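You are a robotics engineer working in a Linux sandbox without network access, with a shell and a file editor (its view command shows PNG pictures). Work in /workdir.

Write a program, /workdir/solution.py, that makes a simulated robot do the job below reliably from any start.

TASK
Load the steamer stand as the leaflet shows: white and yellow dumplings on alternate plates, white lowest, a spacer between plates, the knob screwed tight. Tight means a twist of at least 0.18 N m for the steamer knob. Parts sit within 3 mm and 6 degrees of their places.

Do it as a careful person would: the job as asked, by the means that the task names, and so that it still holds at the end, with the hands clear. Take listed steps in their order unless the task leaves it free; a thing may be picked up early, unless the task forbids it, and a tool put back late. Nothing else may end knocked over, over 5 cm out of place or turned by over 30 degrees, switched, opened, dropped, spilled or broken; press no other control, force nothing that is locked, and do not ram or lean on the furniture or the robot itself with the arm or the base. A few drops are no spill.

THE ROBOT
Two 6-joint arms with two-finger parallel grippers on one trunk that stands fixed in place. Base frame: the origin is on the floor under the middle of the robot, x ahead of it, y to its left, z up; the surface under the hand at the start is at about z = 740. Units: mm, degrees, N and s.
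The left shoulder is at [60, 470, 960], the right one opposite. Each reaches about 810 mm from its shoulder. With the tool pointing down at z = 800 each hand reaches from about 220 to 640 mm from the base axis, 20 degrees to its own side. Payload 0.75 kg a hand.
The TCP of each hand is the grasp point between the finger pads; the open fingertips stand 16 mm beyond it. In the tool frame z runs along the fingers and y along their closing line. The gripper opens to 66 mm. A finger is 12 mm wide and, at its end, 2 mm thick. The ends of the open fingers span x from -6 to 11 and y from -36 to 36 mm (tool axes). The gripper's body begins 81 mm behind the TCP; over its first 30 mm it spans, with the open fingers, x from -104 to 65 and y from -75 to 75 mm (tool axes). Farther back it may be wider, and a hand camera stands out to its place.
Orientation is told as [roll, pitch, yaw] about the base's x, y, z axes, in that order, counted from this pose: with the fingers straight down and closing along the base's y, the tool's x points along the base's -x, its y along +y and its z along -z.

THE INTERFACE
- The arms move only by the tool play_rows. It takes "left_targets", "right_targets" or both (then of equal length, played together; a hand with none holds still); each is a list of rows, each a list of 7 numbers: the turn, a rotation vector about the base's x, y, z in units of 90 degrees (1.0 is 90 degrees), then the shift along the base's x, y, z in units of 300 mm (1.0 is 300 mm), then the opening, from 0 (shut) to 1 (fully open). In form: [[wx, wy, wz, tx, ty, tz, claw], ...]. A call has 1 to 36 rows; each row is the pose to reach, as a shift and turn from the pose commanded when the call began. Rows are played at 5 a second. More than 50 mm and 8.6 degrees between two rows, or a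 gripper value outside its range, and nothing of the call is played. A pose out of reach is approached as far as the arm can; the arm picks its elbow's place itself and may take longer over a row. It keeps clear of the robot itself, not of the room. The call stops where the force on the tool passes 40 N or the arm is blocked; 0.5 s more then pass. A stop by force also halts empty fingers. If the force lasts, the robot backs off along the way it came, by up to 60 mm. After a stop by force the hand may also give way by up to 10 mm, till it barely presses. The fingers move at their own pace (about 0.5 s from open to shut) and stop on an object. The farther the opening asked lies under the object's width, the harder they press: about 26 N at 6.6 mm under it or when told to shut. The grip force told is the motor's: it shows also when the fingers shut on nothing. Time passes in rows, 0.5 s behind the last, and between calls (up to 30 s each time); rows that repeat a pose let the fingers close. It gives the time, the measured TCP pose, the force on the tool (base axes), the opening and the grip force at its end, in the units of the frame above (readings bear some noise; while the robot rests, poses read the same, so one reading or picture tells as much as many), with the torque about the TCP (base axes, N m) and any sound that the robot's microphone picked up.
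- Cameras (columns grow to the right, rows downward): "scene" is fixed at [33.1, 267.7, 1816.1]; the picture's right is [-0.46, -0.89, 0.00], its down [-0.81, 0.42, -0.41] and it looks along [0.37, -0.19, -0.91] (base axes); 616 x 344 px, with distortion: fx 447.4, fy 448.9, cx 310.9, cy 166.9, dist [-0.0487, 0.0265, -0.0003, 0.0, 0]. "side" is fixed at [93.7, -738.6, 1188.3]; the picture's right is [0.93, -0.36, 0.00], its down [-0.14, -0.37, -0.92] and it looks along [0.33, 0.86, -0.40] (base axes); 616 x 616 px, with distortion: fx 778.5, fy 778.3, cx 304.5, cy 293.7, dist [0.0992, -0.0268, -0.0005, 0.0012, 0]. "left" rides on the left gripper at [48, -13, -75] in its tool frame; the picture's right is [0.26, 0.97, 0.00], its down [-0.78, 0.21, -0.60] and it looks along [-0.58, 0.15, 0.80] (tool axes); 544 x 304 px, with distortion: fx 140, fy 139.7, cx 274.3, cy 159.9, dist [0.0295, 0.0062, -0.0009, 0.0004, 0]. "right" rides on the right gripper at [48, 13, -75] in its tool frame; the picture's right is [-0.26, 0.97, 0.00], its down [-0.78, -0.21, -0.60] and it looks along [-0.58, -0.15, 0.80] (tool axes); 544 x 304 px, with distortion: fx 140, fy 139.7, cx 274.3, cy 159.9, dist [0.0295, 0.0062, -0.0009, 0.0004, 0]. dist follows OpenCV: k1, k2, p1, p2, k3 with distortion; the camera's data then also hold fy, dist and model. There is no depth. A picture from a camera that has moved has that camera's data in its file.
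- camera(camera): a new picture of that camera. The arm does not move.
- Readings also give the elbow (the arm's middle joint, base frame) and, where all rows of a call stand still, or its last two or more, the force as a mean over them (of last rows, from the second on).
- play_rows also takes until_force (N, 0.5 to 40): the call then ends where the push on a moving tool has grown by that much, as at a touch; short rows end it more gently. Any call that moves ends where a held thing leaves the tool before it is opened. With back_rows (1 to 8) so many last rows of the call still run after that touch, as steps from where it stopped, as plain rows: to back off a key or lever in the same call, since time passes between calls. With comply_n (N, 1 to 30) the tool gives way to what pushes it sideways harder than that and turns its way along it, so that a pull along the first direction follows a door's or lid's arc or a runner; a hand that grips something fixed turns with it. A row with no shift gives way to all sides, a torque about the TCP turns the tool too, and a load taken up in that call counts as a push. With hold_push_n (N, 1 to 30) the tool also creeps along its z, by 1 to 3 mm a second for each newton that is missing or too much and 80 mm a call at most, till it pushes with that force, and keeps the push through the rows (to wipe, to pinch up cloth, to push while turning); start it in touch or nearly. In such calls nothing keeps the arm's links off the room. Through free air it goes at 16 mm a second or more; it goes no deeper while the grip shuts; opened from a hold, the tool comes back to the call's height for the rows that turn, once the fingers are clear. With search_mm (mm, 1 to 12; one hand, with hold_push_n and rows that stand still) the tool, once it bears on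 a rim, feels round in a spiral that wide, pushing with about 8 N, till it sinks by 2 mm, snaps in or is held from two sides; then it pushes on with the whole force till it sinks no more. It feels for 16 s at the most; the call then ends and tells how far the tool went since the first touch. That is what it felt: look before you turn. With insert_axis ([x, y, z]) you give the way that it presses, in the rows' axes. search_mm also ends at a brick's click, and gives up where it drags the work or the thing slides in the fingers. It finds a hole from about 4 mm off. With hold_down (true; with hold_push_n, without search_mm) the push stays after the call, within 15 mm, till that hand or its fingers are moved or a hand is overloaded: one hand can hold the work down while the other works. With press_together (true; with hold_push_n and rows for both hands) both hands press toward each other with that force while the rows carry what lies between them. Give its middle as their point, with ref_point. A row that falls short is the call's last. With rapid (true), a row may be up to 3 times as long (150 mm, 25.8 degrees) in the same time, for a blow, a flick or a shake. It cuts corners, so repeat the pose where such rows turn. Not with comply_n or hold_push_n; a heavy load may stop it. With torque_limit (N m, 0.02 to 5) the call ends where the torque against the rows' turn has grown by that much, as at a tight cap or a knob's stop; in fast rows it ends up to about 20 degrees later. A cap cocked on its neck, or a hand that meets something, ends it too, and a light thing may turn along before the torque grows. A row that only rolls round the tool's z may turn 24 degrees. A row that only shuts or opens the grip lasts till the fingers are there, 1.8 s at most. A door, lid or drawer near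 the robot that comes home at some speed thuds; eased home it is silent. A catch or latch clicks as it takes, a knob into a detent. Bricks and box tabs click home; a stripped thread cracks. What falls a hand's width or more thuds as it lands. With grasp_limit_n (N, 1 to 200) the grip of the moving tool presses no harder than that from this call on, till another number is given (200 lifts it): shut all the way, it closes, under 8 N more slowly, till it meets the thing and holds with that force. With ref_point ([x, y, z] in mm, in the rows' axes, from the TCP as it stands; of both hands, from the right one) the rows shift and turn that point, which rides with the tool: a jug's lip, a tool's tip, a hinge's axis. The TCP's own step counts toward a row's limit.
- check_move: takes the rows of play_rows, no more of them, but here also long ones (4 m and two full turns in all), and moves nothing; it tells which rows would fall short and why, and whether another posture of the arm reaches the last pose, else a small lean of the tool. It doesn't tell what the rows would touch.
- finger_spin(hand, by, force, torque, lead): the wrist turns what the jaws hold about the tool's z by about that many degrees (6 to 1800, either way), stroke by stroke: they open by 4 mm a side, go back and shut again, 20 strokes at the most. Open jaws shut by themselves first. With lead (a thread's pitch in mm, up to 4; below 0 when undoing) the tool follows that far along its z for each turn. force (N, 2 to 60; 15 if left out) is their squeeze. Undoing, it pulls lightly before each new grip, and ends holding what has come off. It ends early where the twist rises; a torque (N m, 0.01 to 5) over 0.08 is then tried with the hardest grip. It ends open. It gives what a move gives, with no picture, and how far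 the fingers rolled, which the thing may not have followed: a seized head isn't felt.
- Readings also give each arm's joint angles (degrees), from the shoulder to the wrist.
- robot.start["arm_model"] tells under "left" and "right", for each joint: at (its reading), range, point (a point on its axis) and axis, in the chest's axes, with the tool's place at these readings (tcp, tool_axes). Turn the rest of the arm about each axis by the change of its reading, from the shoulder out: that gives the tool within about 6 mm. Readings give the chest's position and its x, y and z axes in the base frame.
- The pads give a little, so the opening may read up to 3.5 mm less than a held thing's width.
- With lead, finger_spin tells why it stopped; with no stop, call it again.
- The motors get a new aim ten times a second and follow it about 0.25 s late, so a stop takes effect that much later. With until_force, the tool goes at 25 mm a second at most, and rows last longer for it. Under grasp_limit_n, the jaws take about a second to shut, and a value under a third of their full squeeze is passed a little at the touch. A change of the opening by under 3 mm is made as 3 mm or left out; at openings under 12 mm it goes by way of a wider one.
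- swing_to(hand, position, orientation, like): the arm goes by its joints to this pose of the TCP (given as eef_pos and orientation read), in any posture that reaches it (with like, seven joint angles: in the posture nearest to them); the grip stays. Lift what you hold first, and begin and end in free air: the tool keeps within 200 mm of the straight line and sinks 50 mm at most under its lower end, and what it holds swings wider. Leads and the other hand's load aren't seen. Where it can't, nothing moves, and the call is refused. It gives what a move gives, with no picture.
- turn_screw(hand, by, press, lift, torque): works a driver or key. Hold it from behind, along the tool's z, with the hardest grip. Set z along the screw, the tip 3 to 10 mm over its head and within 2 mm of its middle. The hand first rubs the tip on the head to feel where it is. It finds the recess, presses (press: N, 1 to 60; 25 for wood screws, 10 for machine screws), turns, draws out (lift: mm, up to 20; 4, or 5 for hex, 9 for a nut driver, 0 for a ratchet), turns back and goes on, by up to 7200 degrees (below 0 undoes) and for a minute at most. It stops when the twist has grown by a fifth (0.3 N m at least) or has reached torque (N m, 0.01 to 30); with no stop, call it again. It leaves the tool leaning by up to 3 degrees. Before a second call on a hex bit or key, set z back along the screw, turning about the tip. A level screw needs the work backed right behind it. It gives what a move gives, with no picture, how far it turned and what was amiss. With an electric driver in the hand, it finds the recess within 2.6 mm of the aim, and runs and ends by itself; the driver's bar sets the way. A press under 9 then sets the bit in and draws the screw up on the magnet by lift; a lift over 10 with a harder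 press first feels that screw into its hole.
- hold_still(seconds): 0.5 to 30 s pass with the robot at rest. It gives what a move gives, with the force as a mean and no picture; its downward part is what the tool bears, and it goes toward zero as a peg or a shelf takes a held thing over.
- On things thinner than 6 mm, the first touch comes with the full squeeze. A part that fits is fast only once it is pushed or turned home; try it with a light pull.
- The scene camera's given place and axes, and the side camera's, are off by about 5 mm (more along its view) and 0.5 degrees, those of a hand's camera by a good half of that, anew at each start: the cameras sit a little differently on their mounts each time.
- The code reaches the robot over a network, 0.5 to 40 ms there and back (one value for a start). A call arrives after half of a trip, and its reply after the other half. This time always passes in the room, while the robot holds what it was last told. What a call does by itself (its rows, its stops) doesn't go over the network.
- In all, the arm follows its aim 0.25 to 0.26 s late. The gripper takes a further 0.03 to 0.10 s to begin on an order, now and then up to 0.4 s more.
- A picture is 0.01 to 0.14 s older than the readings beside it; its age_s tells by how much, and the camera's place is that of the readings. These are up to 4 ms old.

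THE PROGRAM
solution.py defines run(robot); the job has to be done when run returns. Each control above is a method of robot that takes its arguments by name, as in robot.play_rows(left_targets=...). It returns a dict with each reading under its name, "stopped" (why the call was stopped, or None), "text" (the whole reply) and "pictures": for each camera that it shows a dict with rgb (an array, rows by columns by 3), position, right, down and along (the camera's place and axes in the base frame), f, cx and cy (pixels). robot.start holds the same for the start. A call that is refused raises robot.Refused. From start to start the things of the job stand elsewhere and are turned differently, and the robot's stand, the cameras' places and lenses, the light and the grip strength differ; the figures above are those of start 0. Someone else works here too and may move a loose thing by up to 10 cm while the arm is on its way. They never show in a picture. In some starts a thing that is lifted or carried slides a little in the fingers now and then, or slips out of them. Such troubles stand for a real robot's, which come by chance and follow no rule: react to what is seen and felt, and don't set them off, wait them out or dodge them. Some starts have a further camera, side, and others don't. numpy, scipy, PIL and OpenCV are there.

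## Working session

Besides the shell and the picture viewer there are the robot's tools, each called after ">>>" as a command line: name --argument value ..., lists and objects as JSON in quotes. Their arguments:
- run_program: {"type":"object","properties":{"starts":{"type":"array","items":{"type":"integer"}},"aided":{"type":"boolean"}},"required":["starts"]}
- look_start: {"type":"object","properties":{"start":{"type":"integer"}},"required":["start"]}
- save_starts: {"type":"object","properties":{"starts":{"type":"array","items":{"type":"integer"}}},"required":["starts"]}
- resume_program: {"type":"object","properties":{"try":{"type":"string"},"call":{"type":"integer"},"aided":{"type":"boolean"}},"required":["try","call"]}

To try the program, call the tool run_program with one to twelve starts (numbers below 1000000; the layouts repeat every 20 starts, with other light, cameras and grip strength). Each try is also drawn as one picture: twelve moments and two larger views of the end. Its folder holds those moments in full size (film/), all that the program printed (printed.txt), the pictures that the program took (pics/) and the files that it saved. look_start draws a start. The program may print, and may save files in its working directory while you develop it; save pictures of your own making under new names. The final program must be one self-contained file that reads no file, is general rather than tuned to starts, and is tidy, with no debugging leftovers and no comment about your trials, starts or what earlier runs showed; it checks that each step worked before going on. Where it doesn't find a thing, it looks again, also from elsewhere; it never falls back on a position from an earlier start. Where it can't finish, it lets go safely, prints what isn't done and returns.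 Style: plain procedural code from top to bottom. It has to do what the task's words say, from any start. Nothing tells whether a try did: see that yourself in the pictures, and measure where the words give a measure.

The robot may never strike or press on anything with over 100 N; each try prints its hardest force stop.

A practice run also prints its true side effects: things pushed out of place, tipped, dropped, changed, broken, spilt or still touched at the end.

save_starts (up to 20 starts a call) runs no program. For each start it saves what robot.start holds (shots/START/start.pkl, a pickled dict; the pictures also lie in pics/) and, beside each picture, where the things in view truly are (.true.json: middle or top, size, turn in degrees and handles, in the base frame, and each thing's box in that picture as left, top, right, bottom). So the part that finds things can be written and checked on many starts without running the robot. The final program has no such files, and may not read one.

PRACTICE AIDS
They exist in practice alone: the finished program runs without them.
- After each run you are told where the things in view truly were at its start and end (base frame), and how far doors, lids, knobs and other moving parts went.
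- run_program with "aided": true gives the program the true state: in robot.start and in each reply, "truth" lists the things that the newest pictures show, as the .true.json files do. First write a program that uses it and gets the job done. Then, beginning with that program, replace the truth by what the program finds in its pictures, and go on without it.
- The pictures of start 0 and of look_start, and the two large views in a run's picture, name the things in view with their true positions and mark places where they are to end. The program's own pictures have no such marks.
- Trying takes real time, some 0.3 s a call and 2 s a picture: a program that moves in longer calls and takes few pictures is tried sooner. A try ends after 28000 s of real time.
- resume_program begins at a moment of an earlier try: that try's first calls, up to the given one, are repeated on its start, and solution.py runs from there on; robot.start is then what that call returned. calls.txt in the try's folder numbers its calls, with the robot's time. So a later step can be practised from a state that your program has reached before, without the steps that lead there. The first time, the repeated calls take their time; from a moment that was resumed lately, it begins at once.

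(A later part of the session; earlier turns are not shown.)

```bash
cd /workdir; for s in 20 22; do echo -- $s; grep -B4 -A22 -m1 "slipped" runs/021_start$s/trace.txt | grep -v "width [0-9.]*$\|set down" | cut -c1-125; done; echo -- 21;  grep -A8 -m1 "Mishap" runs/021_start21/trace.txt | cut -c1-150;  grep -B5 -A2 -m1 "no white" runs/021_start21/trace.txt | cut -c1-120
```

```text
-- 20
== take yellow 347 right head -40 tilt 42
  locate 350 right yellow [ 437.68 -225.68  743.51] [-0.24  0.59] yaw -0.0 score 0.95 share 1.00
  [call 356 play_rows stopped: stopped in row 5 (right hand): the held thing left the tool; the commanded pose is now the mea
Mishap: the yellow dumpling slipped out of the fingers.
  locate 368 left plate [385.04  60.13 791.18] [ 0.29 -0.41] yaw -78.2 score 0.75 share 0.88
  find yellow (435,-228,756)0.96
== take yellow 369 right head 110 tilt 37
  locate 370 right yellow [ 436.43 -228.34  743.45] [ 0.44 -0.29] yaw 0.0 score 0.96 share 1.00
  locate 380 right plate [384.67  60.28 791.45] [-0.38  0.15] yaw -78.4 score 0.51 share 0.79
  locate 389 right yellow [394.35  17.41 794.7 ] [ 1.01 -0.76] yaw -90.2 score 0.60 share 1.00
  locate 389 right plate [385.44  60.79 791.08] [0.77 0.5 ] yaw -79.2 score 0.60 share 0.65
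  off by [ 0.88 -1.13]
== take yellow 390 right head -40 tilt 42
  locate 393 right yellow [ 491.71 -247.36  743.63] [-0.15  0.39] yaw -0.0 score 0.95 share 1.00
  locate 403 right plate [385.12  61.35 791.44] [-0.32  0.56] yaw -79.7 score 0.77 share 0.82
  locate 411 right yellow [344.61  75.31 794.77] [-0.04 -0.56] yaw 69.5 score 0.95 share 0.99
  locate 411 right plate [385.4   60.75 791.56] [ 0.28 -0.6 ] yaw -79.2 score 0.82 share 0.85
  off by [-0.19  0.39]
-- 22
  locate 328 right yellow [ 452.87 -241.58  743.68] [-0.42  0.82] yaw -0.0 score 0.94 share 1.00
  [call 338 play_rows stopped: stopped in row 6 (right hand): the held thing left the tool; the commanded pose is now the mea
Mishap: the yellow dumpling slipped out of the fingers.
  locate 357 right plate [405.25 -55.44 791.44] [-0.17  0.28] yaw -74.2 score 0.81 share 0.76
  find yellow 
  find yellow (418,-101,805)0.44 (415,-108,806)0.18 (426,-85,816)0.07
  locate 388 right plate [405.25 -55.45 791.41] [-0. -0.] yaw -74.1 score 0.81 share 0.77
  find yellow (402,-496,756)0.23 (347,-499,756)0.22 (787,11,756)0.06 (787,-15,756)-0.03
  find yellow (418,-101,805)0.44 (344,-501,750)0.26 (400,-493,762)0.25 (348,-498,759)0.23 (400,-494,762)0.23 (415,-108,806)0.
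== take yellow 389 right head 60 tilt 0
  locate 390 right yellow [ 447.88 -300.47  743.72] [-0.12  0.56] yaw -0.0 score 0.94 share 1.00
  locate 401 right plate [404.39 -55.1  791.42] [-0.86  0.35] yaw -74.6 score 0.54 share 0.55
  locate 410 right yellow [434.54 -25.36 794.77] [-0.07 -0.86] yaw 9.5 score 0.91 share 1.00
  locate 410 right plate [405.02 -56.07 791.29] [ 0.63 -0.97] yaw -72.2 score 0.65 share 0.85
  off by [ 0.64 -1.16]
== take yellow 411 right head -10 tilt 30
  locate 415 right yellow [ 517.84 -191.59  743.6 ] [-0.19 -0.63] yaw 0.0 score 0.96 share 1.00
  locate 428 right plate [404.98 -55.63 791.15] [-0.04  0.44] yaw -72.8 score 0.82 share 0.86
-- 21
Mishap: the plate is not where it should be.
  on the rod? plate []
  find plate (390,190,754)0.95
Mishap: no white dumpling is in sight.
  locate 505 right plate [411.42 -65.05 833.43] [-0.3  -0.93] yaw 80.6 score 0.89 share 0.90
Mishap: no white dumpling is in sight.
  locate 518 right plate [411.48 -64.91 833.48] [0.06 0.14] yaw 80.6 score 0.88 share 0.91
Mishap: no white dumpling is in sight.
Not done: the knob is not tight. Still to go on the stand: 1 x plate, 3 x yellow dumpling, 1 x knob, 0 x spacer, 0 x white dumpling
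== take plate 480 left head 70 tilt 47
  locate 482 left plate [303.5  220.31 739.96] [5.42 3.71] yaw 0.4 score 0.18 share 0.24
Mishap: the plate is not where it should be.
  on the rod? plate []
  find plate (390,190,754)0.95
Mishap: no white dumpling is in sight.
  locate 505 right plate [411.42 -65.05 833.43] [-0.3  -0.93] yaw 80.6 score 0.89 share 0.90
Mishap: no white dumpling is in sight.
```

```bash
cd /workdir && wc -l src/*.py && cat src/p0*.py src/p1*.py src/p2*.py
```

```text
   85 src/p0_head.py
  154 src/p1_geom.py
  218 src/p2_vision.py
  234 src/p3_find.py
  126 src/p4_motion.py
  163 src/p5_plan.py
  156 src/p6_survey.py
  219 src/p7_skills.py
  295 src/p8_job.py
 1650 total
"""Load the dumpling steamer as its leaflet shows.

The arms first calibrate themselves on the plates. Every part is then found in
a hand camera, taken, measured in the fingers, put in its place and looked at
again. Lengths are in mm, angles in degrees, poses are 4 x 4 matrices in the
base frame, and the pose of a part is that of the middle of its foot.
"""
import cv2
import numpy as np
from scipy.ndimage import map_coordinates, maximum_filter
from scipy.spatial.transform import Rotation

# The robot.
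HANDS = ("left", "right")
SIDE = {"left": 1, "right": -1}
OTHER = {"left": "right", "right": "left"}
UPPER_ARM, FOREARM, WRIST_TO_TCP = 305.9, 300.0, 199.7
FULL_OPENING = 66.0
JOINT_LOW = np.array([-120, -70, 26, -165, 14, -170])
JOINT_HIGH = np.array([120, 64, 166, 165, 120, 170])
PARKED = np.array([12, -5, 105, 0, 80, -75])
SAG = np.array([0, 0.184, 0.077, 0.19, 0.3, 0])  # degrees for each N m
DEAD_BAND = np.array([0.1, 0.5, 0.37, 0.12, 0.18, 0.09])
BAND_GROWTH = np.array([0, 0.081, 0, 0, 0, 0])
PLATFORM_EDGE, PLATFORM_TOP = 177.0, 835.0
UPRIGHT_REACH, LEANING_REACH = 540.0, 690.0  # from the shoulder, at the height of the rod's top
FIRST_REACH = 520.0  # how far ahead the hands go before the parts are found
# How far joint angles, camera mount and arm base may be off their readings.
ERROR_SPREAD = np.array([0.7, 0.7, 0.7, 4, 3, 4, 2, 2, 4, 0.4, 0.4, 0.4, 2, 2, 1, 0.3, 0.3, 0.3])
CAMERA_SIGHT = np.array([-0.5, 0.0, 0.866])
# The left gripper's rail, its carriages, the hand camera, a second camera's housing and the motor.
GRIPPER_BOXES = [((-20, -75, -103), (20, 75, -77)), ((20, -30, -103), (30, 30, -77)),
                 ((42, -25, -93), (65, -3, -71)), ((-106, -21, -150), (-30, 21, -104)),
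                 ((-37, -32, -220), (30, 32, -103))]
# Sections of a finger: z, its span in x, its span in y beyond the half opening.
FINGER = [(16, (-4, 8.5), (0.5, 3)), (-12, (-14, 15), (1, 12)), (-38, (-23, 22), (2, 22)),
          (-47, (-27, 28), (2, 25)), (-58, (-27, 27), (3, 26)), (-76, (-17, 16), (3, 26))]

# The parts. A profile lists (radius, height) from the foot to the top.
TABLE = 740.0
TRAY_FLOOR, TRAY_MARGIN = 3.6, 40.0
PLATE_FLAT, PLATE_TOP, PLATE_RADIUS = 14.0, 29.0, 75.5
WELL_OFFSET, WELL_RADIUS, WELL_FLOOR = 43.0, 26.6, 3.4
ROD_TOP = 173.0
FIRST_SEAT, PITCH, KNOB_SEAT = 9.3, 42.0, 170.0
FILLINGS = ("white", "yellow", "white", "yellow")
STAGGER = 60.0
TIGHT = 0.18  # N m
DUMPLING = [(10, 0), (14.5, 4), (16.6, 10), (16.4, 16), (12.5, 22), (5, 27), (2.5, 29), (1, 31)]
PROFILE = {
    "stand": [(66, 0), (66, 7.3), (10, 7.3), (10, 15), (4, 15), (4, 165), (3.2, 165), (3.2, ROD_TOP)],
    "spacer": [(9, 0), (9, 20)],
    "knob": [(9, 0), (9, 11), (13.5, 21), (13.5, 32.5), (12.5, 34)],
    "white": DUMPLING,
    "yellow": DUMPLING,
}
BORES = {"spacer": [(4.8, 20, 1), (4.8, 0, -1)]}
COUNT = {"plate": 4, "stand": 1, "yellow": 6, "knob": 1, "spacer": 3, "white": 6}
NAME = {**dict(zip(COUNT, COUNT)), "white": "white dumpling", "yellow": "yellow dumpling"}
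MIDDLE = {"plate": PLATE_FLAT, "stand": 6, "yellow": 13, "white": 13, "spacer": 10, "knob": 26}
RADIUS = {"plate": PLATE_RADIUS, "stand": 66, "yellow": 17, "white": 17, "spacer": 9, "knob": 13.5}
FLAT = ("plate", "stand")
SOFT = ("white", "yellow")
GOLDEN = ("spacer", "yellow")
WEIGHT = {"plate": 1.5}
GRIP_WIDTH = {"plate": 18, "stand": 8, "yellow": 33, "white": 33, "spacer": 18, "knob": 27}
GAPE = {"plate": 32, "stand": 32, "yellow": 43, "white": 43, "spacer": 32, "knob": 42}
TIP_HEIGHT = {"plate": 16.5, "stand": 65, "yellow": 7.5, "white": 7.5, "spacer": 4, "knob": 14}
SQUEEZE = {"yellow": 3.5, "white": 3.5}
TILTS = np.array([0, 10, 20, 30, 37, 42, 47])
ANY_TILTS = np.r_[-50:0:10, TILTS]
YAWS = np.arange(0, 360, 10)
ATTEMPTS = 4
HOVER = 45.0
STAND_ROOM = {"spacer": 112.0, "knob": 128.0}
KNOB_GRIP, KNOB_PRESS, STROKE_END = 195.0, 9.0, 155.0
# Views over a hand's half of the table: x, y, turn of the hand and its tilt.
SWEEP = [(400, 60, 20, 30), (380, 200, 70, 30), (380, 380, 120, 15), (380, 200, 180, 0),
         (350, 30, 230, 15), (400, 100, 290, 30), (430, 350, 340, 30)]
UP = np.array([0.0, 0.0, 1.0])

# What is known at the moment: the robot, its arms, the calibration, the parts.
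STATE = {}


# ---------------------------------------------------------------- geometry

def require(condition, complaint):
    if not condition:
        raise RuntimeError(complaint)


def turn(vector):
    return Rotation.from_rotvec(np.array(vector, float), degrees=True).as_matrix()


def turn_vector(matrix):
    return Rotation.from_matrix(matrix).as_rotvec(degrees=True)


def about(axis, angle):
    """Rotation matrices about the x (0), y (1) or z (2) axis."""
    angle = np.radians(angle)
    i, j = (axis + 1) % 3, (axis + 2) % 3
    matrix = np.zeros(np.shape(angle) + (3, 3))
    matrix[..., axis, axis] = 1
    matrix[..., i, i] = matrix[..., j, j] = np.cos(angle)
    matrix[..., j, i] = np.sin(angle)
    matrix[..., i, j] = -np.sin(angle)
    return matrix


def frame(position, rotation=np.eye(3)):
    position = np.asarray(position, float)
    pose = np.zeros(np.broadcast_shapes(position.shape[:-1], rotation.shape[:-2]) + (4, 4))
    pose[..., :3, :3] = rotation
    pose[..., :3, 3] = position
    pose[..., 3, 3] = 1
    return pose


def apply(pose, points):
    return np.asarray(points, float) @ pose[:3, :3].T + pose[:3, 3]


def shifted(pose, shift):
    return frame(pose[..., :3, 3] + shift, pose[..., :3, :3])


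def nudged(pose, change):
    """The pose shifted by change[:3] and turned about its origin by change[3:6]."""
    return frame(pose[:3, 3] + change[:3], turn(change[3:6]) @ pose[:3, :3])


def length(vectors):
    return np.linalg.norm(vectors, axis=-1)


def unit(vectors):
    return vectors / (length(vectors)[..., None] + 1e-12)


def bearing(vector):
    return np.degrees(np.arctan2(vector[..., 1], vector[..., 0]))


def toward(angle):
    return about(2, angle)[..., 0]


def wrapped(angle, period=360):
    return (angle + period / 2) % period - period / 2


def lean(pose):
    return np.degrees(np.arccos(np.clip(pose[2, 2], -1, 1)))


def apart(pose, other):
    """Level distance between two poses."""
    return length(pose[..., :2, 3] - other[..., :2, 3])


def grid(reach, step):
    """A square of level shifts, as rows by columns by 3."""
    ticks = np.arange(-(reach // step), reach // step + 1) * step
    return np.stack(np.meshgrid(ticks, ticks, [0.0], indexing="ij"), -1)[:, :, 0]


# -------------------------------------------------------------- kinematics

def shoulder(hand):
    return np.array([60.0, 470.0 * SIDE[hand], 960.0])


def elbow(hand, joints):
    upper_arm = about(2, -SIDE[hand] * joints[..., 0]) @ about(1, joints[..., 1] - 78.75)
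    return shoulder(hand) + UPPER_ARM * upper_arm[..., 0]


def forward(hand, joints):
    """The tool pose that the robot reads at these joint angles."""
    side = SIDE[hand]
    forearm = about(2, -side * joints[..., 0]) @ about(1, joints[..., 1] + joints[..., 2] - 90)
    tool = (forearm @ about(0, -side * joints[..., 3]) @ about(1, joints[..., 4])
            @ about(0, -side * joints[..., 5]) @ about(1, 90))
    wrist = elbow(hand, joints) + FOREARM * forearm[..., 0]
    return frame(wrist + WRIST_TO_TCP * tool[..., 2], tool)


def inverse(hand, pose):
    """Joint angles for a read tool pose; out of reach, the elbow comes out straight."""
    wrist = pose[..., :3, 3] - WRIST_TO_TCP * pose[..., :3, 2] - shoulder(hand)
    span = length(wrist)
    rise = np.degrees(np.arcsin(wrist[..., 2] / span))
    excess = UPPER_ARM ** 2 - FOREARM ** 2
    upper = rise + np.degrees(np.arccos(np.clip((span + excess / span) / 2 / UPPER_ARM, -1, 1)))
    lower = rise - np.degrees(np.arccos(np.clip((span - excess / span) / 2 / FOREARM, -1, 1)))
    rest = about(1, lower) @ about(2, -bearing(wrist)) @ pose[..., :3, :3] @ about(1, -90)
    twist = np.degrees(np.arctan2(rest[..., 1, 0], -rest[..., 2, 0]))
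    bend = np.degrees(np.arccos(np.clip(rest[..., 0, 0], -1, 1)))
    roll = np.degrees(np.arctan2(rest[..., 0, 1], rest[..., 0, 2]))
    side = SIDE[hand]
    return np.stack([-side * bearing(wrist), 78.75 - upper, 11.25 + upper - lower,
                     -side * twist, bend, -side * roll], -1)


def base_error(hand, errors):
    return nudged(frame(shoulder(hand)), errors[12:18]) @ frame(-shoulder(hand))


def tool_pose(hand, joints=None):
    """Where the tool truly is, at these joint readings or at the present ones."""
    errors = STATE[hand]["errors"]
    joints = STATE[hand]["joints"] if joints is None else joints
    return base_error(hand, errors) @ forward(hand, joints + errors[:6])


def joints_for(hand, pose):
    """The joint readings at which the tool truly has this pose."""
    errors = STATE[hand]["errors"]
    return inverse(hand, np.linalg.inv(base_error(hand, errors)) @ pose) - errors[:6]


def joint_margin(joints):
    return np.minimum(joints - JOINT_LOW, JOINT_HIGH - joints).min(-1)


def attitude(heading, tilt):
    """Tool axes with the camera's side facing heading and the fingers leaning that way."""
    return about(2, heading) @ about(1, -np.asarray(tilt)) @ about(0, 180)


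def camera_pose(view, errors):
    """Where a hand's camera truly was. The errors are those of joints, mount and arm base."""
    mount = view["mount"] @ nudged(np.eye(4), errors[6:12])
    return base_error(view["hand"], errors) @ forward(view["hand"], view["joints"] + errors[:6]) @ mount


# ---------------------------------------------------------------- pictures

def look(hand):
    """A new picture from a hand, with its camera's data and the channels that parts are found in."""
    arm = STATE[hand]
    picture = STATE["robot"].camera(camera=hand)["pictures"][hand]
    axes = np.array([picture["right"], picture["down"], picture["along"]], float).T
    read = frame(picture["position"], turn(turn_vector(axes)))
    arm["mounts"].append(np.linalg.inv(forward(hand, arm["joints"])) @ read)
    mount = np.median(arm["mounts"][:9], axis=0)
    mount[:3, :3] = turn(turn_vector(mount[:3, :3]))
    rgb = np.asarray(picture["rgb"], np.float32)
    view = {"hand": hand, "mount": mount, "joints": inverse(hand, read @ np.linalg.inv(mount)),
            "focal": np.array([picture["f"], picture.get("fy", picture["f"])], float),
            "centre": np.array([picture["cx"], picture["cy"]], float) - 0.5,
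            "distortion": np.array(picture.get("dist", np.zeros(5)), float),
            "free": np.pad(np.ones(np.subtract(rgb.shape[:2], 4), np.float32), 2)}
    view["pose"] = camera_pose(view, arm["errors"])
    hide_fingers(view)
    brightness = rgb.mean(2)
    plain = rgb[(brightness > 50) & (rgb.max(2) < 240) & (np.ptp(rgb, axis=2) < 0.35 * brightness)]
    if len(plain) > 100:
        rgb = rgb / np.median(plain / plain.mean(1, keepdims=True), axis=0)
    view["grey"] = cv2.GaussianBlur(brightness, (0, 0), 0.6)
    gold = np.minimum(rgb[..., 0], 2.5 * rgb[..., 1] - rgb[..., 0]) - rgb[..., 2]
    view["gold"] = cv2.GaussianBlur(gold, (0, 0), 0.6)
    view["gain"] = 8 / np.sqrt(cv2.GaussianBlur(brightness, (0, 0), 2.0) + 5)
    return view


def project(view, points):
    local = (np.asarray(points, float) - view["pose"][:3, 3]) @ view["pose"][:3, :3]
    x, y = np.moveaxis(local[..., :2] / np.maximum(local[..., 2:], 1.0), -1, 0)
    k1, k2, p1, p2, k3 = view["distortion"]
    r2 = np.minimum(x * x + y * y, 6.0)
    gain = 1 + r2 * (k1 + r2 * (k2 + r2 * k3)) + np.clip(2 * (p1 * y + p2 * x), -0.1, 0.1)
    return np.stack([x * gain + p2 * r2, y * gain + p1 * r2], -1) * view["focal"] + view["centre"]


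def sample(image, pixels):
    return map_coordinates(image, [pixels[..., 1], pixels[..., 0]], order=1)


def hide(view, points):
    """Leave the outline of these points out of all searches in this view."""
    pixels = np.clip(project(view, points), -3000, 3000).round().astype(np.int32)
    hull = cv2.convexHull(pixels)
    cv2.fillConvexPoly(view["free"], hull, 0)
    cv2.polylines(view["free"], [hull], True, 0, 2)


def finger_corners(opening):
    """The corners of the fingers in the tool frame: finger by section by corner."""
    return np.array([[[(x, side * (opening / 2 + y), z) for x in xs for y in ys] for z, xs, ys in FINGER]
                     for side in (-1, 1)])


def hide_fingers(view):
    hand = view["hand"]
    for finger in apply(tool_pose(hand, view["joints"]), finger_corners(STATE[hand]["width"])):
        for lower, upper in zip(finger, finger[1:]):
            hide(view, np.vstack([lower, upper]))


# ------------------------------------------------------ outlines of the parts

def ring(centre, radius, count):
    """Points of a level circle: rows of place, tangent and outward direction."""
    out = toward(np.arange(count) * 360 / count)
    return np.stack([np.add(centre, radius * out), np.cross(UP, out), out], 1)


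def well_centres():
    return WELL_OFFSET * toward(np.array([0, 120, 240]))


def steam_holes():
    return np.array([radius * toward(middle + aside) + PLATE_FLAT * UP for middle in (60, 180, 300)
                     for radius, aside in ((48, 0), (61, -8), (61, 8))])


def silhouette(profile, eye):
    """The visible outline of a turned solid, seen from eye in the solid's own frame."""
    corners = np.array([(0, profile[0][1]), *profile, (0, profile[-1][1])], float)
    normals = unit(np.diff(corners, axis=0)[:, ::-1] * [1, -1])
    pieces = []
    for i in range(1, len(corners) - 1):
        radius, height = corners[i]
        points = ring(height * UP, radius, int(np.clip(4 * radius, 20, 72)))
        sight = eye - points[:, 0]
        sight = np.stack([(sight * points[:, 2]).sum(1), sight[:, 2]], 1)
        pieces.append(points[(sight @ normals[i - 1] > 0) != (sight @ normals[i] > 0)])
        if normals[i, 0] < 0.05:
            continue
        cosine = (radius + (height - eye[2]) * normals[i, 1] / normals[i, 0]) / (length(eye[:2]) + 1e-6)
        if abs(cosine) < 1:
            for sign in (-1, 1):
                out = toward(bearing(eye) + sign * np.degrees(np.arccos(cosine)))
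                start, end = [r * out + h * UP for r, h in corners[i:i + 2]]
                count = int(round(length(np.cross(end - start, unit(eye - start))) / 1.5))
                line = [[start + (end - start) * (k + 0.5) / count, unit(end - start), out]
                        for k in range(count)]
                pieces.append(np.reshape(line, (-1, 3, 3)))
    points = np.concatenate(pieces)
    steps = np.arange(1.5, 30, 1.5)[:, None, None]
    ray = points[:, 0] + steps * unit(eye - points[:, 0])
    inside = np.interp(ray[..., 2], corners[1:-1, 1], corners[1:-1, 0], 0, 0) - length(ray[..., :2])
    return points[inside.max(0) < 0.15]


def outline(kind, pose, view):
    """Points on the edges that a part shows: places, pixels and outward normals in the picture."""
    if kind == "plate":
        points = np.concatenate([ring((PLATE_FLAT - 0.8) * UP, PLATE_RADIUS, 36)]
                                + [ring(c + PLATE_FLAT * UP, WELL_RADIUS, 30) for c in well_centres()])
    else:
        eye = apply(np.linalg.inv(pose), view["pose"][:3, 3])
        bores = [ring(height * UP, -radius, 36) for radius, height, facing in BORES.get(kind, [])
                 if facing * unit(eye - height * UP)[2] > 0.4]
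        points = np.concatenate([silhouette(PROFILE[kind], eye)] + bores)
    places = apply(pose, points[:, 0])
    pixels = project(view, places)
    along = project(view, places + 0.1 * points[:, 1] @ pose[:3, :3].T) - pixels
    out = project(view, places + 0.1 * points[:, 2] @ pose[:3, :3].T) - pixels
    normals = unit(along[:, ::-1] * [1, -1])
    return places, pixels, normals * np.where((normals * out).sum(1) < 0, -1, 1)[:, None]


def edge_strength(view, kind, pixels, normals):
    """How sharply the picture changes across these points, in the way that this kind would."""
    image = view["gold" if kind in GOLDEN else "grey"]
    step = sample(image, pixels - 0.7 * normals) - sample(image, pixels + 0.7 * normals)
    return step if kind in GOLDEN else -step if kind == "knob" else abs(step)


def match(view, kind, pose, shifts, most=70):
    """From 0 to 1, how well the picture shows the part's outline at each of these shifts."""
    places, _, normals = outline(kind, pose, view)
    keep = np.unique(np.linspace(0, len(places) - 1, most).astype(int))
    pixels = project(view, places[keep] + shifts[..., None, :])
    across = np.maximum(edge_strength(view, kind, pixels, normals[keep]), 0)
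    along = edge_strength(view, kind, pixels, normals[keep, ::-1] * [1, -1])
    free = sample(view["free"], pixels)
    noise = (5.0 if kind in (*GOLDEN, "knob") else 2.5) / (sample(view["gain"], pixels) + 0.01)
    votes = free * (across ** 2 - along ** 2) / (across ** 2 + along ** 2 + noise ** 2)
    return votes.sum(-1) / np.maximum(free.sum(-1), 0.55 * len(keep))


def pixel_slopes(view, places, origin):
    """How the pixels of these points move as their part shifts and turns: n by 2 by 6."""
    moves = np.concatenate([np.broadcast_to(np.eye(3)[:, None], (3,) + places.shape),
                            np.radians(np.cross(np.eye(3)[:, None], places - origin))])
    return np.moveaxis(project(view, places + 0.01 * moves) - project(view, places), 0, -1) / 0.01


def edge_offsets(view, kind, pose, reach):
    """Equations from the edges found within reach of the outline, and how many were sought."""
    places, pixels, normals = outline(kind, pose, view)
    steps = np.arange(-reach, reach + 0.01, 0.1)
    probes = pixels[:, None] + steps[:, None] * normals[:, None]
    strength = edge_strength(view, kind, probes, normals[:, None])
    strength *= sample(view["gain"], pixels)[:, None]
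    strength = cv2.GaussianBlur(strength, (13, 1), 3, borderType=cv2.BORDER_REPLICATE)
    peaks = np.zeros_like(strength)
    middle = strength[:, 1:-1]
    peaks[:, 1:-1] = middle * (middle >= strength[:, :-2]) * (middle >= strength[:, 2:])
    peaks *= (sample(view["free"], probes) > 0.99) * (1 - 0.6 * (steps / reach) ** 2)
    sought = sample(view["free"], pixels) > 0.99
    found = sought & (peaks.max(1) > 2.5)
    slopes = np.einsum("ni,nij->nj", normals, pixel_slopes(view, places, pose[:3, 3]))
    weights = np.minimum(peaks.max(1) / 10, 1)
    rows = np.c_[slopes, np.ones(len(places)), steps[peaks.argmax(1)], weights]
    return rows[found], sought.sum()


def hole_offsets(view, pose, reach):
    """Equations from a plate's steam holes."""
    if "spots" not in view:
        view["spots"] = (cv2.GaussianBlur(view["grey"], (0, 0), 2.0) - view["grey"]) * view["gain"]
    places = apply(pose, steam_holes())
    shifts = grid(reach + 0.5, 0.25)[..., :2].reshape(-1, 2)
    rows = []
    for pixel, slopes in zip(project(view, places), pixel_slopes(view, places, pose[:3, 3])):
        depth = sample(view["spots"], pixel + shifts)
        if depth.max() < 3 or sample(view["free"], pixel + shifts).min() < 0.99:
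            continue
        core = np.maximum(depth - 0.6 * depth.max(), 0)
        core *= length(shifts - shifts[depth.argmax()]) < 2
        rows.append(np.c_[slopes, np.zeros(2), core @ shifts / core.sum(), np.full(2, 6.0)])
    return np.reshape(rows, (-1, 9))


def fit(views, kind, guess, spread, reaches=(3, 2, 1.5, 1.5)):
    """Fit a part's outline to the views; spread tells how far the guess may be off (6 values).

    Gives the pose, the share of the outline that was met, the number of points
    sought and the information matrix of the pose.
    """
    prior = np.diag(1 / (np.append(spread, 0.3) + 1e-4) ** 2)
    change = np.zeros(7)
    for reach in reaches:
        pose = nudged(guess, change)
        found = [edge_offsets(view, kind, pose, reach) for view in views]
        edges = np.concatenate([rows for rows, _ in found])
        holes = [hole_offsets(view, pose, reach) for view in views if kind == "plate"]
        rows = np.concatenate([edges] + holes)
        slopes, offsets = rows[:, :7], rows[:, 7] + rows[:, :6] @ change[:6]
        for scale in (reach, reach / 2, reach / 3, reach / 4):
            weights = 2 * rows[:, 8] / (1 + ((offsets - slopes @ change) / scale) ** 2)
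            information = slopes.T @ (slopes * weights[:, None])
            change = np.linalg.solve(information + prior, slopes.T @ (weights * offsets))
    sought = sum(count for _, count in found)
    met = (abs(offsets - slopes @ change)[:len(edges)] < 0.7).sum()
    swell = np.outer(information[6, :6], information[6, :6]) / (information + prior)[6, 6]
    return {"kind": kind, "pose": nudged(guess, change), "share": met / max(sought, 12),
            "sought": sought, "information": information[:6, :6] - swell}
```

```bash
cd /workdir && cat src/p3*.py src/p4*.py
```

```text
# ----------------------------------------------------------- finding parts

def middle(part):
    return apply(part["pose"], MIDDLE[part["kind"]] * UP)


def round_filter(image, step, inner, outer, turns=0):
    """The mean of a top view over a ring; with turns, weighted by the direction round it."""
    shifts = grid(outer + step, step)
    kernel = np.clip(np.minimum(length(shifts) - inner, outer - length(shifts)) / step + 0.5, 0, 1)
    kernel = kernel / kernel.sum() * np.exp(1j * turns * np.radians(bearing(shifts)))
    return sum(cv2.filter2D(half(image).astype(np.float32), -1, half(kernel).astype(np.float32))
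               for half in ((np.real, np.imag) if turns else (np.real,)))


def likely_spots(view, kind, centre, reach, count):
    """The places round centre, at its height, that look most like this kind from above."""
    step = 2.0
    places = centre + grid(reach + RADIUS[kind] + 20, step)
    pixels = project(view, places)
    free = sample(view["free"], pixels) * (unit(view["pose"][:3, 3] - places)[..., 2] > 0.5)
    top = sample(view["gold" if kind in GOLDEN else "grey"], pixels)
    yaws = np.zeros(top.shape)
    if kind in GOLDEN or kind == "knob":
        top = -np.log(top + 10) if kind == "knob" else top / (sample(view["grey"], pixels) + 40)
        inner, outer = [round_filter(top * free, step, *band) / (round_filter(free, step, *band) + 1e-3)
                        for band in ((-2, 0.85 * RADIUS[kind]), (RADIUS[kind] + 7, RADIUS[kind] + 15))]
        score = (inner - outer) * (round_filter(free, step, -2, RADIUS[kind] + 10) > 0.6)
    else:
        along_x, along_y = np.gradient(cv2.GaussianBlur(top, (0, 0), 0.6))
        slope = (along_x + 1j * along_y) * sample(view["gain"], pixels)
        edges = cv2.erode(free, np.ones((3, 3))) * slope ** 2 / (abs(slope) ** 2 + 2)
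        score = round_filter(edges, step, RADIUS[kind] - 2, RADIUS[kind] + 3, 2)
    if kind == "plate":
        wells = round_filter(edges, step, WELL_RADIUS - 2, WELL_RADIUS + 2, 2)
        turned = [sum(np.roll(wells, tuple(-np.round(c[:2] / step).astype(int)), (0, 1))
                      for c in well_centres() @ about(2, yaw).T) for yaw in range(0, 120, 4)]
        score, yaws = (score + np.max(turned, 0)) / 4, 4.0 * np.argmax(turned, 0)
    peaks = (score == maximum_filter(score, int(RADIUS[kind]) | 1)) & (score > 0.13)
    peaks &= abs(places - centre).max(-1) <= reach
    order = np.argsort(-score[peaks])[:count]
    return list(zip(places[peaks][order], yaws[peaks][order]))


def resting_poses(kind, place, yaw):
    """The ways in which a part whose middle would stand at this place may rest."""
    foot = place - MIDDLE[kind] * UP
    poses = [frame(foot, about(2, yaw))]
    if kind == "knob":
        poses.append(frame(foot + PROFILE[kind][-1][1] * UP, about(1, 180)))
    if kind in ("knob", "spacer"):
        for heading in range(0, 360 if kind == "knob" else 180, 20):
            end = foot + RADIUS[kind] * UP - 0.55 * PROFILE[kind][-1][1] * toward(heading)
            poses.append(frame(end, about(2, heading) @ about(1, 90)))
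    return poses


def right_colour(view, part):
    patch = project(view, middle(part) + grid(6, 3))
    grey = sample(view["grey"], patch).mean()
    golden = sample(view["gold"], patch).mean() > 0.17 * (grey + 40)
    dark = grey < 0.55 * np.median(view["grey"][::4, ::4][view["free"][::4, ::4] > 0])
    return golden == (part["kind"] in GOLDEN) and not (dark and part["kind"] == "white")


def best_fit(views, kind, poses, reach, height_spread=0.3):
    """Search round each of these poses and fit the best ones; gives a fit with its score."""
    pixel = length(views[0]["pose"][:3, 3] - poses[0][:3, 3]) / views[0]["focal"][0]
    shifts = grid(reach, np.clip(pixel, 1.0, 1.5)).reshape(-1, 3)
    scores = np.array([sum(match(view, kind, pose, shifts) for view in views) for pose in poses])
    fits = []
    for k in {0, *np.argsort(-scores.max(1))[:3]}:
        yaw_spread = 8 if kind == "plate" or lean(poses[k]) > 45 else 0
        found = fit(views, kind, shifted(poses[k], shifts[scores[k].argmax()]),
                    [4, 4, height_spread, 0, 0, yaw_spread], (2, 1.5, 1.5))
        found["score"] = np.mean([match(view, kind, found["pose"], np.zeros(3), 200) for view in views])
        fits.append(found)
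    return max(fits, key=lambda found: found["score"] + 0.3 * found["share"])


def detect(view, kind, floor=TABLE):
    """Parts of one kind that rest at about this height below the camera."""
    floor = max(floor, TABLE + TRAY_FLOOR * (kind in SOFT))
    centre = np.r_[view["pose"][:2, 3], floor + MIDDLE[kind]]
    parts = []
    for place, yaw in likely_spots(view, kind, centre, 350, COUNT[kind] + 2):
        found = best_fit([view], kind, resting_poses(kind, place, yaw), 9 if kind == "knob" else 6)
        if found["score"] > 0.35 and right_colour(view, found):
            parts.append(dict(found, place=place, sight=middle(found) - view["pose"][:3, 3]))
    return parts


def masked(view, parts):
    view = dict(view, free=view["free"].copy())
    for part in parts:
        points = apply(part["pose"], part_points(part))
        if part["kind"] == "stand":
            hide(view, points[length(part_points(part)[:, :2]) < 6])
            points = points[part_points(part)[:, 2] < 16]
        hide(view, points)
    return view


def uncovered(view, part):
    """The view without what stands in front of this part."""
    eye, spot = view["pose"][:3, 3], middle(part)
    in_front = []
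    for other in STATE["parts"]:
        if part["kind"] in FLAT:
            nearer = middle(other)[2] > spot[2] + 1
        elif other["kind"] in FLAT:
            nearer = other["pose"][2, 3] > spot[2] - 5
        else:
            nearer = length(middle(other) - eye) < length(spot - eye)
        if nearer and other is not part:
            in_front.append(other)
    return masked(view, in_front)


def shown(view, part):
    """The share of a part's outline that the view can show."""
    steep = unit(view["pose"][:3, 3] - middle(part))[2] > 0.4
    return steep * sample(view["free"], outline(part["kind"], part["pose"], view)[1]).mean()


def best_views(views, part, most=3):
    chosen = []
    for view in sorted(views, key=lambda view: length(view["pose"][:3, 3] - middle(part))):
        if len(chosen) < most and shown(view, part) > 0.6 and shown(uncovered(view, part), part) > 0.5:
            chosen.append(uncovered(view, part))
    return chosen


def known(*kinds):
    return [part for part in STATE["parts"] if part["kind"] in kinds]


def loose(*kinds):
    return [part for part in known(*kinds) if not part["placed"]]


def forget(part):
    STATE["parts"] = [other for other in STATE["parts"] if other is not part]


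def placed(*kinds):
    return sorted((part for part in known(*kinds) if part["placed"]), key=lambda part: part["pose"][2, 3])


def deck():
    """The topmost plate on the stand, or the stand while it is bare."""
    return (known("stand") + placed("plate"))[-1]


def next_seat(kind, yaws):
    """Where the next part of this kind comes to rest on the rod."""
    level = FIRST_SEAT + PITCH * len(placed(kind))
    height = {"plate": level, "spacer": level + PLATE_TOP, "knob": KNOB_SEAT}[kind]
    return frame(np.r_[deck()["pose"][:2, 3], TABLE + height], about(2, yaws))


def overlap(part, other):
    """Whether two parts would take up the same room."""
    small, large = sorted((part, other), key=lambda one: RADIUS[one["kind"]])
    if large["kind"] in FLAT and small["kind"] not in FLAT:
        sunk = middle(small)[2] < middle(large)[2] - 2.5
        return length((middle(small) - middle(large))[:2]) < (RADIUS[large["kind"]] - 8 if sunk else 15)
    return length(middle(part) - middle(other)) < 0.8 * (RADIUS[part["kind"]] + RADIUS[other["kind"]])


def find(views, kind, strayed=False):
    """Add missing parts of this kind, as far as two or more views agree on them.

    A part that has strayed is also sought on top of the others.
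    """
    covers = [part for part in STATE["parts"] if not (strayed and part["kind"] in FLAT)]
    floors = [TABLE, TABLE + 14, deck()["pose"][2, 3] + 8] if strayed else [TABLE]
    candidates = [part for view in views for floor in floors for part in detect(masked(view, covers), kind, floor)]
    tried, fits = [], []
    for part in sorted(candidates, key=lambda part: -part["score"]):
        if any(length(middle(part) - middle(other)) < 7 for other in tried):
            continue
        tried.append(part)
        chosen = best_views(views, part, 4)
        if len(chosen) > 1:
            places = [part["place"] + part["sight"] * rise / part["sight"][2] for rise in (0, -6, 6)[:1 + 2 * strayed]]
            poses = [pose for place in places for pose in resting_poses(kind, place, bearing(part["pose"][:3, 0]))]
            fits.append(best_fit(chosen, kind, poses, 7, 4 if strayed else 0.3))
    fits.sort(key=lambda part: -part["score"])
    print("  find", kind, ' '.join('(%d,%d,%d)%.2f%s'%(*middle(p),p['score'],'L'*int(lean(p['pose'])>20)) for p in fits[:COUNT[kind]+2]))  # DEBUG
    for part in fits:
        if missing(kind) and part["score"] > 0.45 and not any(overlap(part, other) for other in STATE["parts"]):
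            STATE["parts"].append({"kind": kind, "pose": part["pose"], "placed": False})


def missing(kind):
    return COUNT[kind] - len(known(kind))


def locate(part, views, reach=8):
    """Measure a resting part anew; all that is on the stand moves with its top plate."""
    yaws = [0, -5, 5, -10, 10, -15, 15, -20, 20] if part["kind"] == "plate" else [0]
    views = [uncovered(view, part) for view in views]
    found = best_fit(views, part["kind"], part["pose"] @ frame([0, 0, 0], about(2, yaws)), reach)
    print("  locate", len(LOG) - 1, views[0]["hand"], part["kind"], found["pose"][:3, 3], (found["pose"] - part["pose"])[:2, 3], "yaw %.1f score %.2f share %.2f" % (bearing(found["pose"][:3, 0]), found["score"], found["share"]))  # DEBUG
    if found["score"] + 0.3 * found["share"] < 0.53 or part["kind"] in SOFT and not right_colour(views[0], found):
        return False
    shift = (found["pose"] - part["pose"])[:3, 3] * [1, 1, 0]
    moved = known("stand") + placed(*COUNT) if part["placed"] and part is deck() else [part]
    for other in moved:
        other["pose"] = shifted(other["pose"], shift)
    part["pose"][:3, :3] = found["pose"][:3, :3]
    return True


def confirm(part, views):
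    """Make sure that a part is where it should be; if not, it has to be sought."""
    if not locate(part, views):
        if part is not deck():
            forget(part)
        raise RuntimeError(f"the {NAME[part['kind']]} is not where it should be")


def watch_stand(before):
    """Make sure that the resting hand still sees the stand where it did in this earlier view."""
    top = deck()
    rim = project(before, ring(middle(top), RADIUS[top["kind"]], 16)[:, 0])
    left, up, width, height = cv2.boundingRect(np.clip(rim, 0, None).astype(np.int32))
    then, now = [view["grey"] - cv2.GaussianBlur(view["grey"], (0, 0), 2.0)
                 for view in (before, look(before["hand"]))]
    near = np.pad(now, 12)[up:up + height + 24, left:left + width + 24]
    likeness = cv2.matchTemplate(near, then[up:up + height, left:left + width], cv2.TM_CCOEFF_NORMED)
    print("  watch %d %.2f %.2f" % (len(LOG) - 1, likeness[11:14, 11:14].max(), likeness.max()))  # DEBUG
    require(likeness[11:14, 11:14].max() >= max(likeness.max(), 0.25), "the stand has been moved")


# ------------------------------------------------------------------ motion

def note(reply):
    for hand in HANDS:
        axes = Rotation.from_euler("xyz", reply[hand + "_orientation"], degrees=True).as_matrix()
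        STATE[hand]["joints"] = inverse(hand, frame(reply[hand + "_eef_pos"], axes @ about(1, 180)))
        STATE[hand]["width"] = reply[hand + "_grip_width"]
    return reply


def commanded(hand, joints, slack, load):
    """The pose to command for these joint angles: it leads them by the sag and the friction.

    Slack runs from -1 to 1 and tells for each joint which way it moved last.
    """
    load = np.asarray(load, float)
    forearm = about(1, joints[..., 1] + joints[..., 2] - 90) @ about(0, joints[..., 3])
    lever = (0.79 + 0.28 * load[..., None]) * (forearm @ about(1, joints[..., 4]))[..., 0]
    torques = np.zeros(joints.shape)
    torques[..., 3:5] = np.einsum("...i,...ij->...j", np.cross(UP, lever), forearm[..., :2])
    torques[..., 2] = lever[..., 0] + (3.87 + 0.42 * load) * forearm[..., 0, 0]
    torques[..., 1] = torques[..., 2] + (6.58 + 0.43 * load) * toward(joints[..., 1] - 78.75)[..., 0]
    return forward(hand, joints - SAG * torques + slack * (DEAD_BAND + BAND_GROWTH * abs(torques)))


def play(hand, path, **options):
    """Play a path of joint angles, one row each."""
    arm = STATE[hand]
    for first in range(0, len(path), 36):
        piece = np.vstack([arm["expected"], path[first:first + 36]])
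        poses, slack = commands_along(hand, piece)
        rows = np.c_[turn_vector(poses[1:, :3, :3] @ poses[0, :3, :3].T) / 90,
                     (poses[1:, :3, 3] - poses[0, :3, 3]) / 300,
                     np.full(len(piece) - 1, arm["opening"] / FULL_OPENING)]
        reply = note(STATE["robot"].play_rows(**{hand + "_targets": rows.tolist()}, **options))
        arm.update(expected=piece[-1], slack=slack, borne=arm["load"])
        if reply["stopped"]:
            arm.update(expected=arm["joints"], slack=np.zeros(6))
        part = arm["holds"]
        if part:
            part["pose"] = tool_pose(hand) @ arm["grip"]
            if arm["width"] < 0.55 * GRIP_WIDTH[part["kind"]]:
                arm.update(holds=None, load=0.0)
                forget(part)
                raise RuntimeError(f"the {NAME[part['kind']]} slipped out of the fingers")
        require(not reply["stopped"], reply["stopped"])
    return reply


def commands_along(hand, path):
    slack = [STATE[hand]["slack"]]
    for move in np.diff(path, axis=0):
        slack.append(np.clip(slack[-1] + move / 0.04, -1, 1))
    loads = np.linspace(STATE[hand]["borne"], STATE[hand]["load"], len(path))
    return commanded(hand, path, np.array(slack), loads), slack[-1]


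def follow(hand, route, pace, free=True):
    """Ease along a route of joint angles; pace is the longest step of a row.

    In free air, what the arm falls short by is made good in its next move.
    """
    arm = STATE[hand]
    for count in range(2, 300):
        steps = np.minimum(np.arange(count) + 0.5, 1.5)
        shares = np.cumsum(np.r_[0, np.minimum(steps, steps[::-1])])
        path = np.stack([np.interp(shares / shares[-1], np.linspace(0, 1, len(route)), joint)
                         for joint in np.transpose(route)], 1)
        poses = commands_along(hand, path)[0]
        turns = length(turn_vector(poses[1:, :3, :3] @ poses[:-1, :3, :3].transpose(0, 2, 1)))
        shifts = length(np.diff(poses[:, :3, 3], axis=0))
        strides = length(np.diff(forward(hand, path)[:, :3, 3], axis=0))
        if strides.max() < pace and shifts.max() < 49 and turns.max() < 8.4:
            break
    play(hand, np.vstack([path[1:], path[-1]]))
    if free:
        miss = length(tool_pose(hand)[:3, 3] - tool_pose(hand, arm["expected"])[:3, 3])
        arm["expected"] = arm["expected"] + np.clip(miss / 4, 0.4, 0.9) * (arm["joints"] - arm["expected"])


def glide(hand, pose, pace=18, free=True):
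    """Move the tool straight to this pose. Gives by how much it stands off it."""
    start = tool_pose(hand, STATE[hand]["expected"])
    shares = np.linspace(0, 1, 25)[1:, None]
    axes = turn(shares * turn_vector(pose[:3, :3] @ start[:3, :3].T)) @ start[:3, :3]
    route = joints_for(hand, frame(start[:3, 3] + shares * (pose[:3, 3] - start[:3, 3]), axes))
    route = np.unwrap(np.vstack([STATE[hand]["expected"], route]), period=360, axis=0)
    route[1:] = np.clip(route[1:], JOINT_LOW - 3, JOINT_HIGH + 3)
    follow(hand, route, pace, free)
    return tool_pose(hand)[:3, 3] - pose[:3, 3]


def descend(hand, pose, heights, tolerance=1.3):
    """Come down on a pose in stages, each of which corrects the one before."""
    for height in heights:
        for _ in range(4):
            miss = length(glide(hand, shifted(pose, height * UP)) * [1, 1, 0.6]) - 0.15 * (height - heights[-1])
            if miss < tolerance:
                break
        require(miss < 4, "the hand is held up on its way down")


def roll(hand, angle):
    """Turn the tool about its own axis, clockwise as it looks. Gives the twist against it."""
    for share in np.full(int(abs(angle) / 165) + 1, angle / (int(abs(angle) / 165) + 1)):
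        steps = np.linspace(0, share, int(abs(share) / 22) + 3)[1:]
        reply = play(hand, STATE[hand]["expected"] - SIDE[hand] * np.outer(steps, np.eye(6)[5]))
    return -forward(hand, STATE[hand]["joints"])[:3, 2] @ reply[hand + "_ft_torque"]


def set_opening(hand, opening, rows=2, **options):
    STATE[hand]["opening"] = float(np.clip(opening, 0, FULL_OPENING))
    play(hand, np.tile(STATE[hand]["expected"], (rows, 1)), **options)


def begin(robot):
    STATE.clear()
    STATE.update(robot=robot, parts=[], far=FIRST_REACH, twists=[], screwed=0.0)
    for hand in HANDS:
        STATE[hand] = {"errors": np.zeros(18), "mounts": [], "slack": np.zeros(6), "holds": None,
                       "opening": FULL_OPENING, "load": 0.0, "borne": 0.0}
    note(robot.start)
    for hand in HANDS:
        STATE[hand]["expected"] = STATE[hand]["joints"]
```

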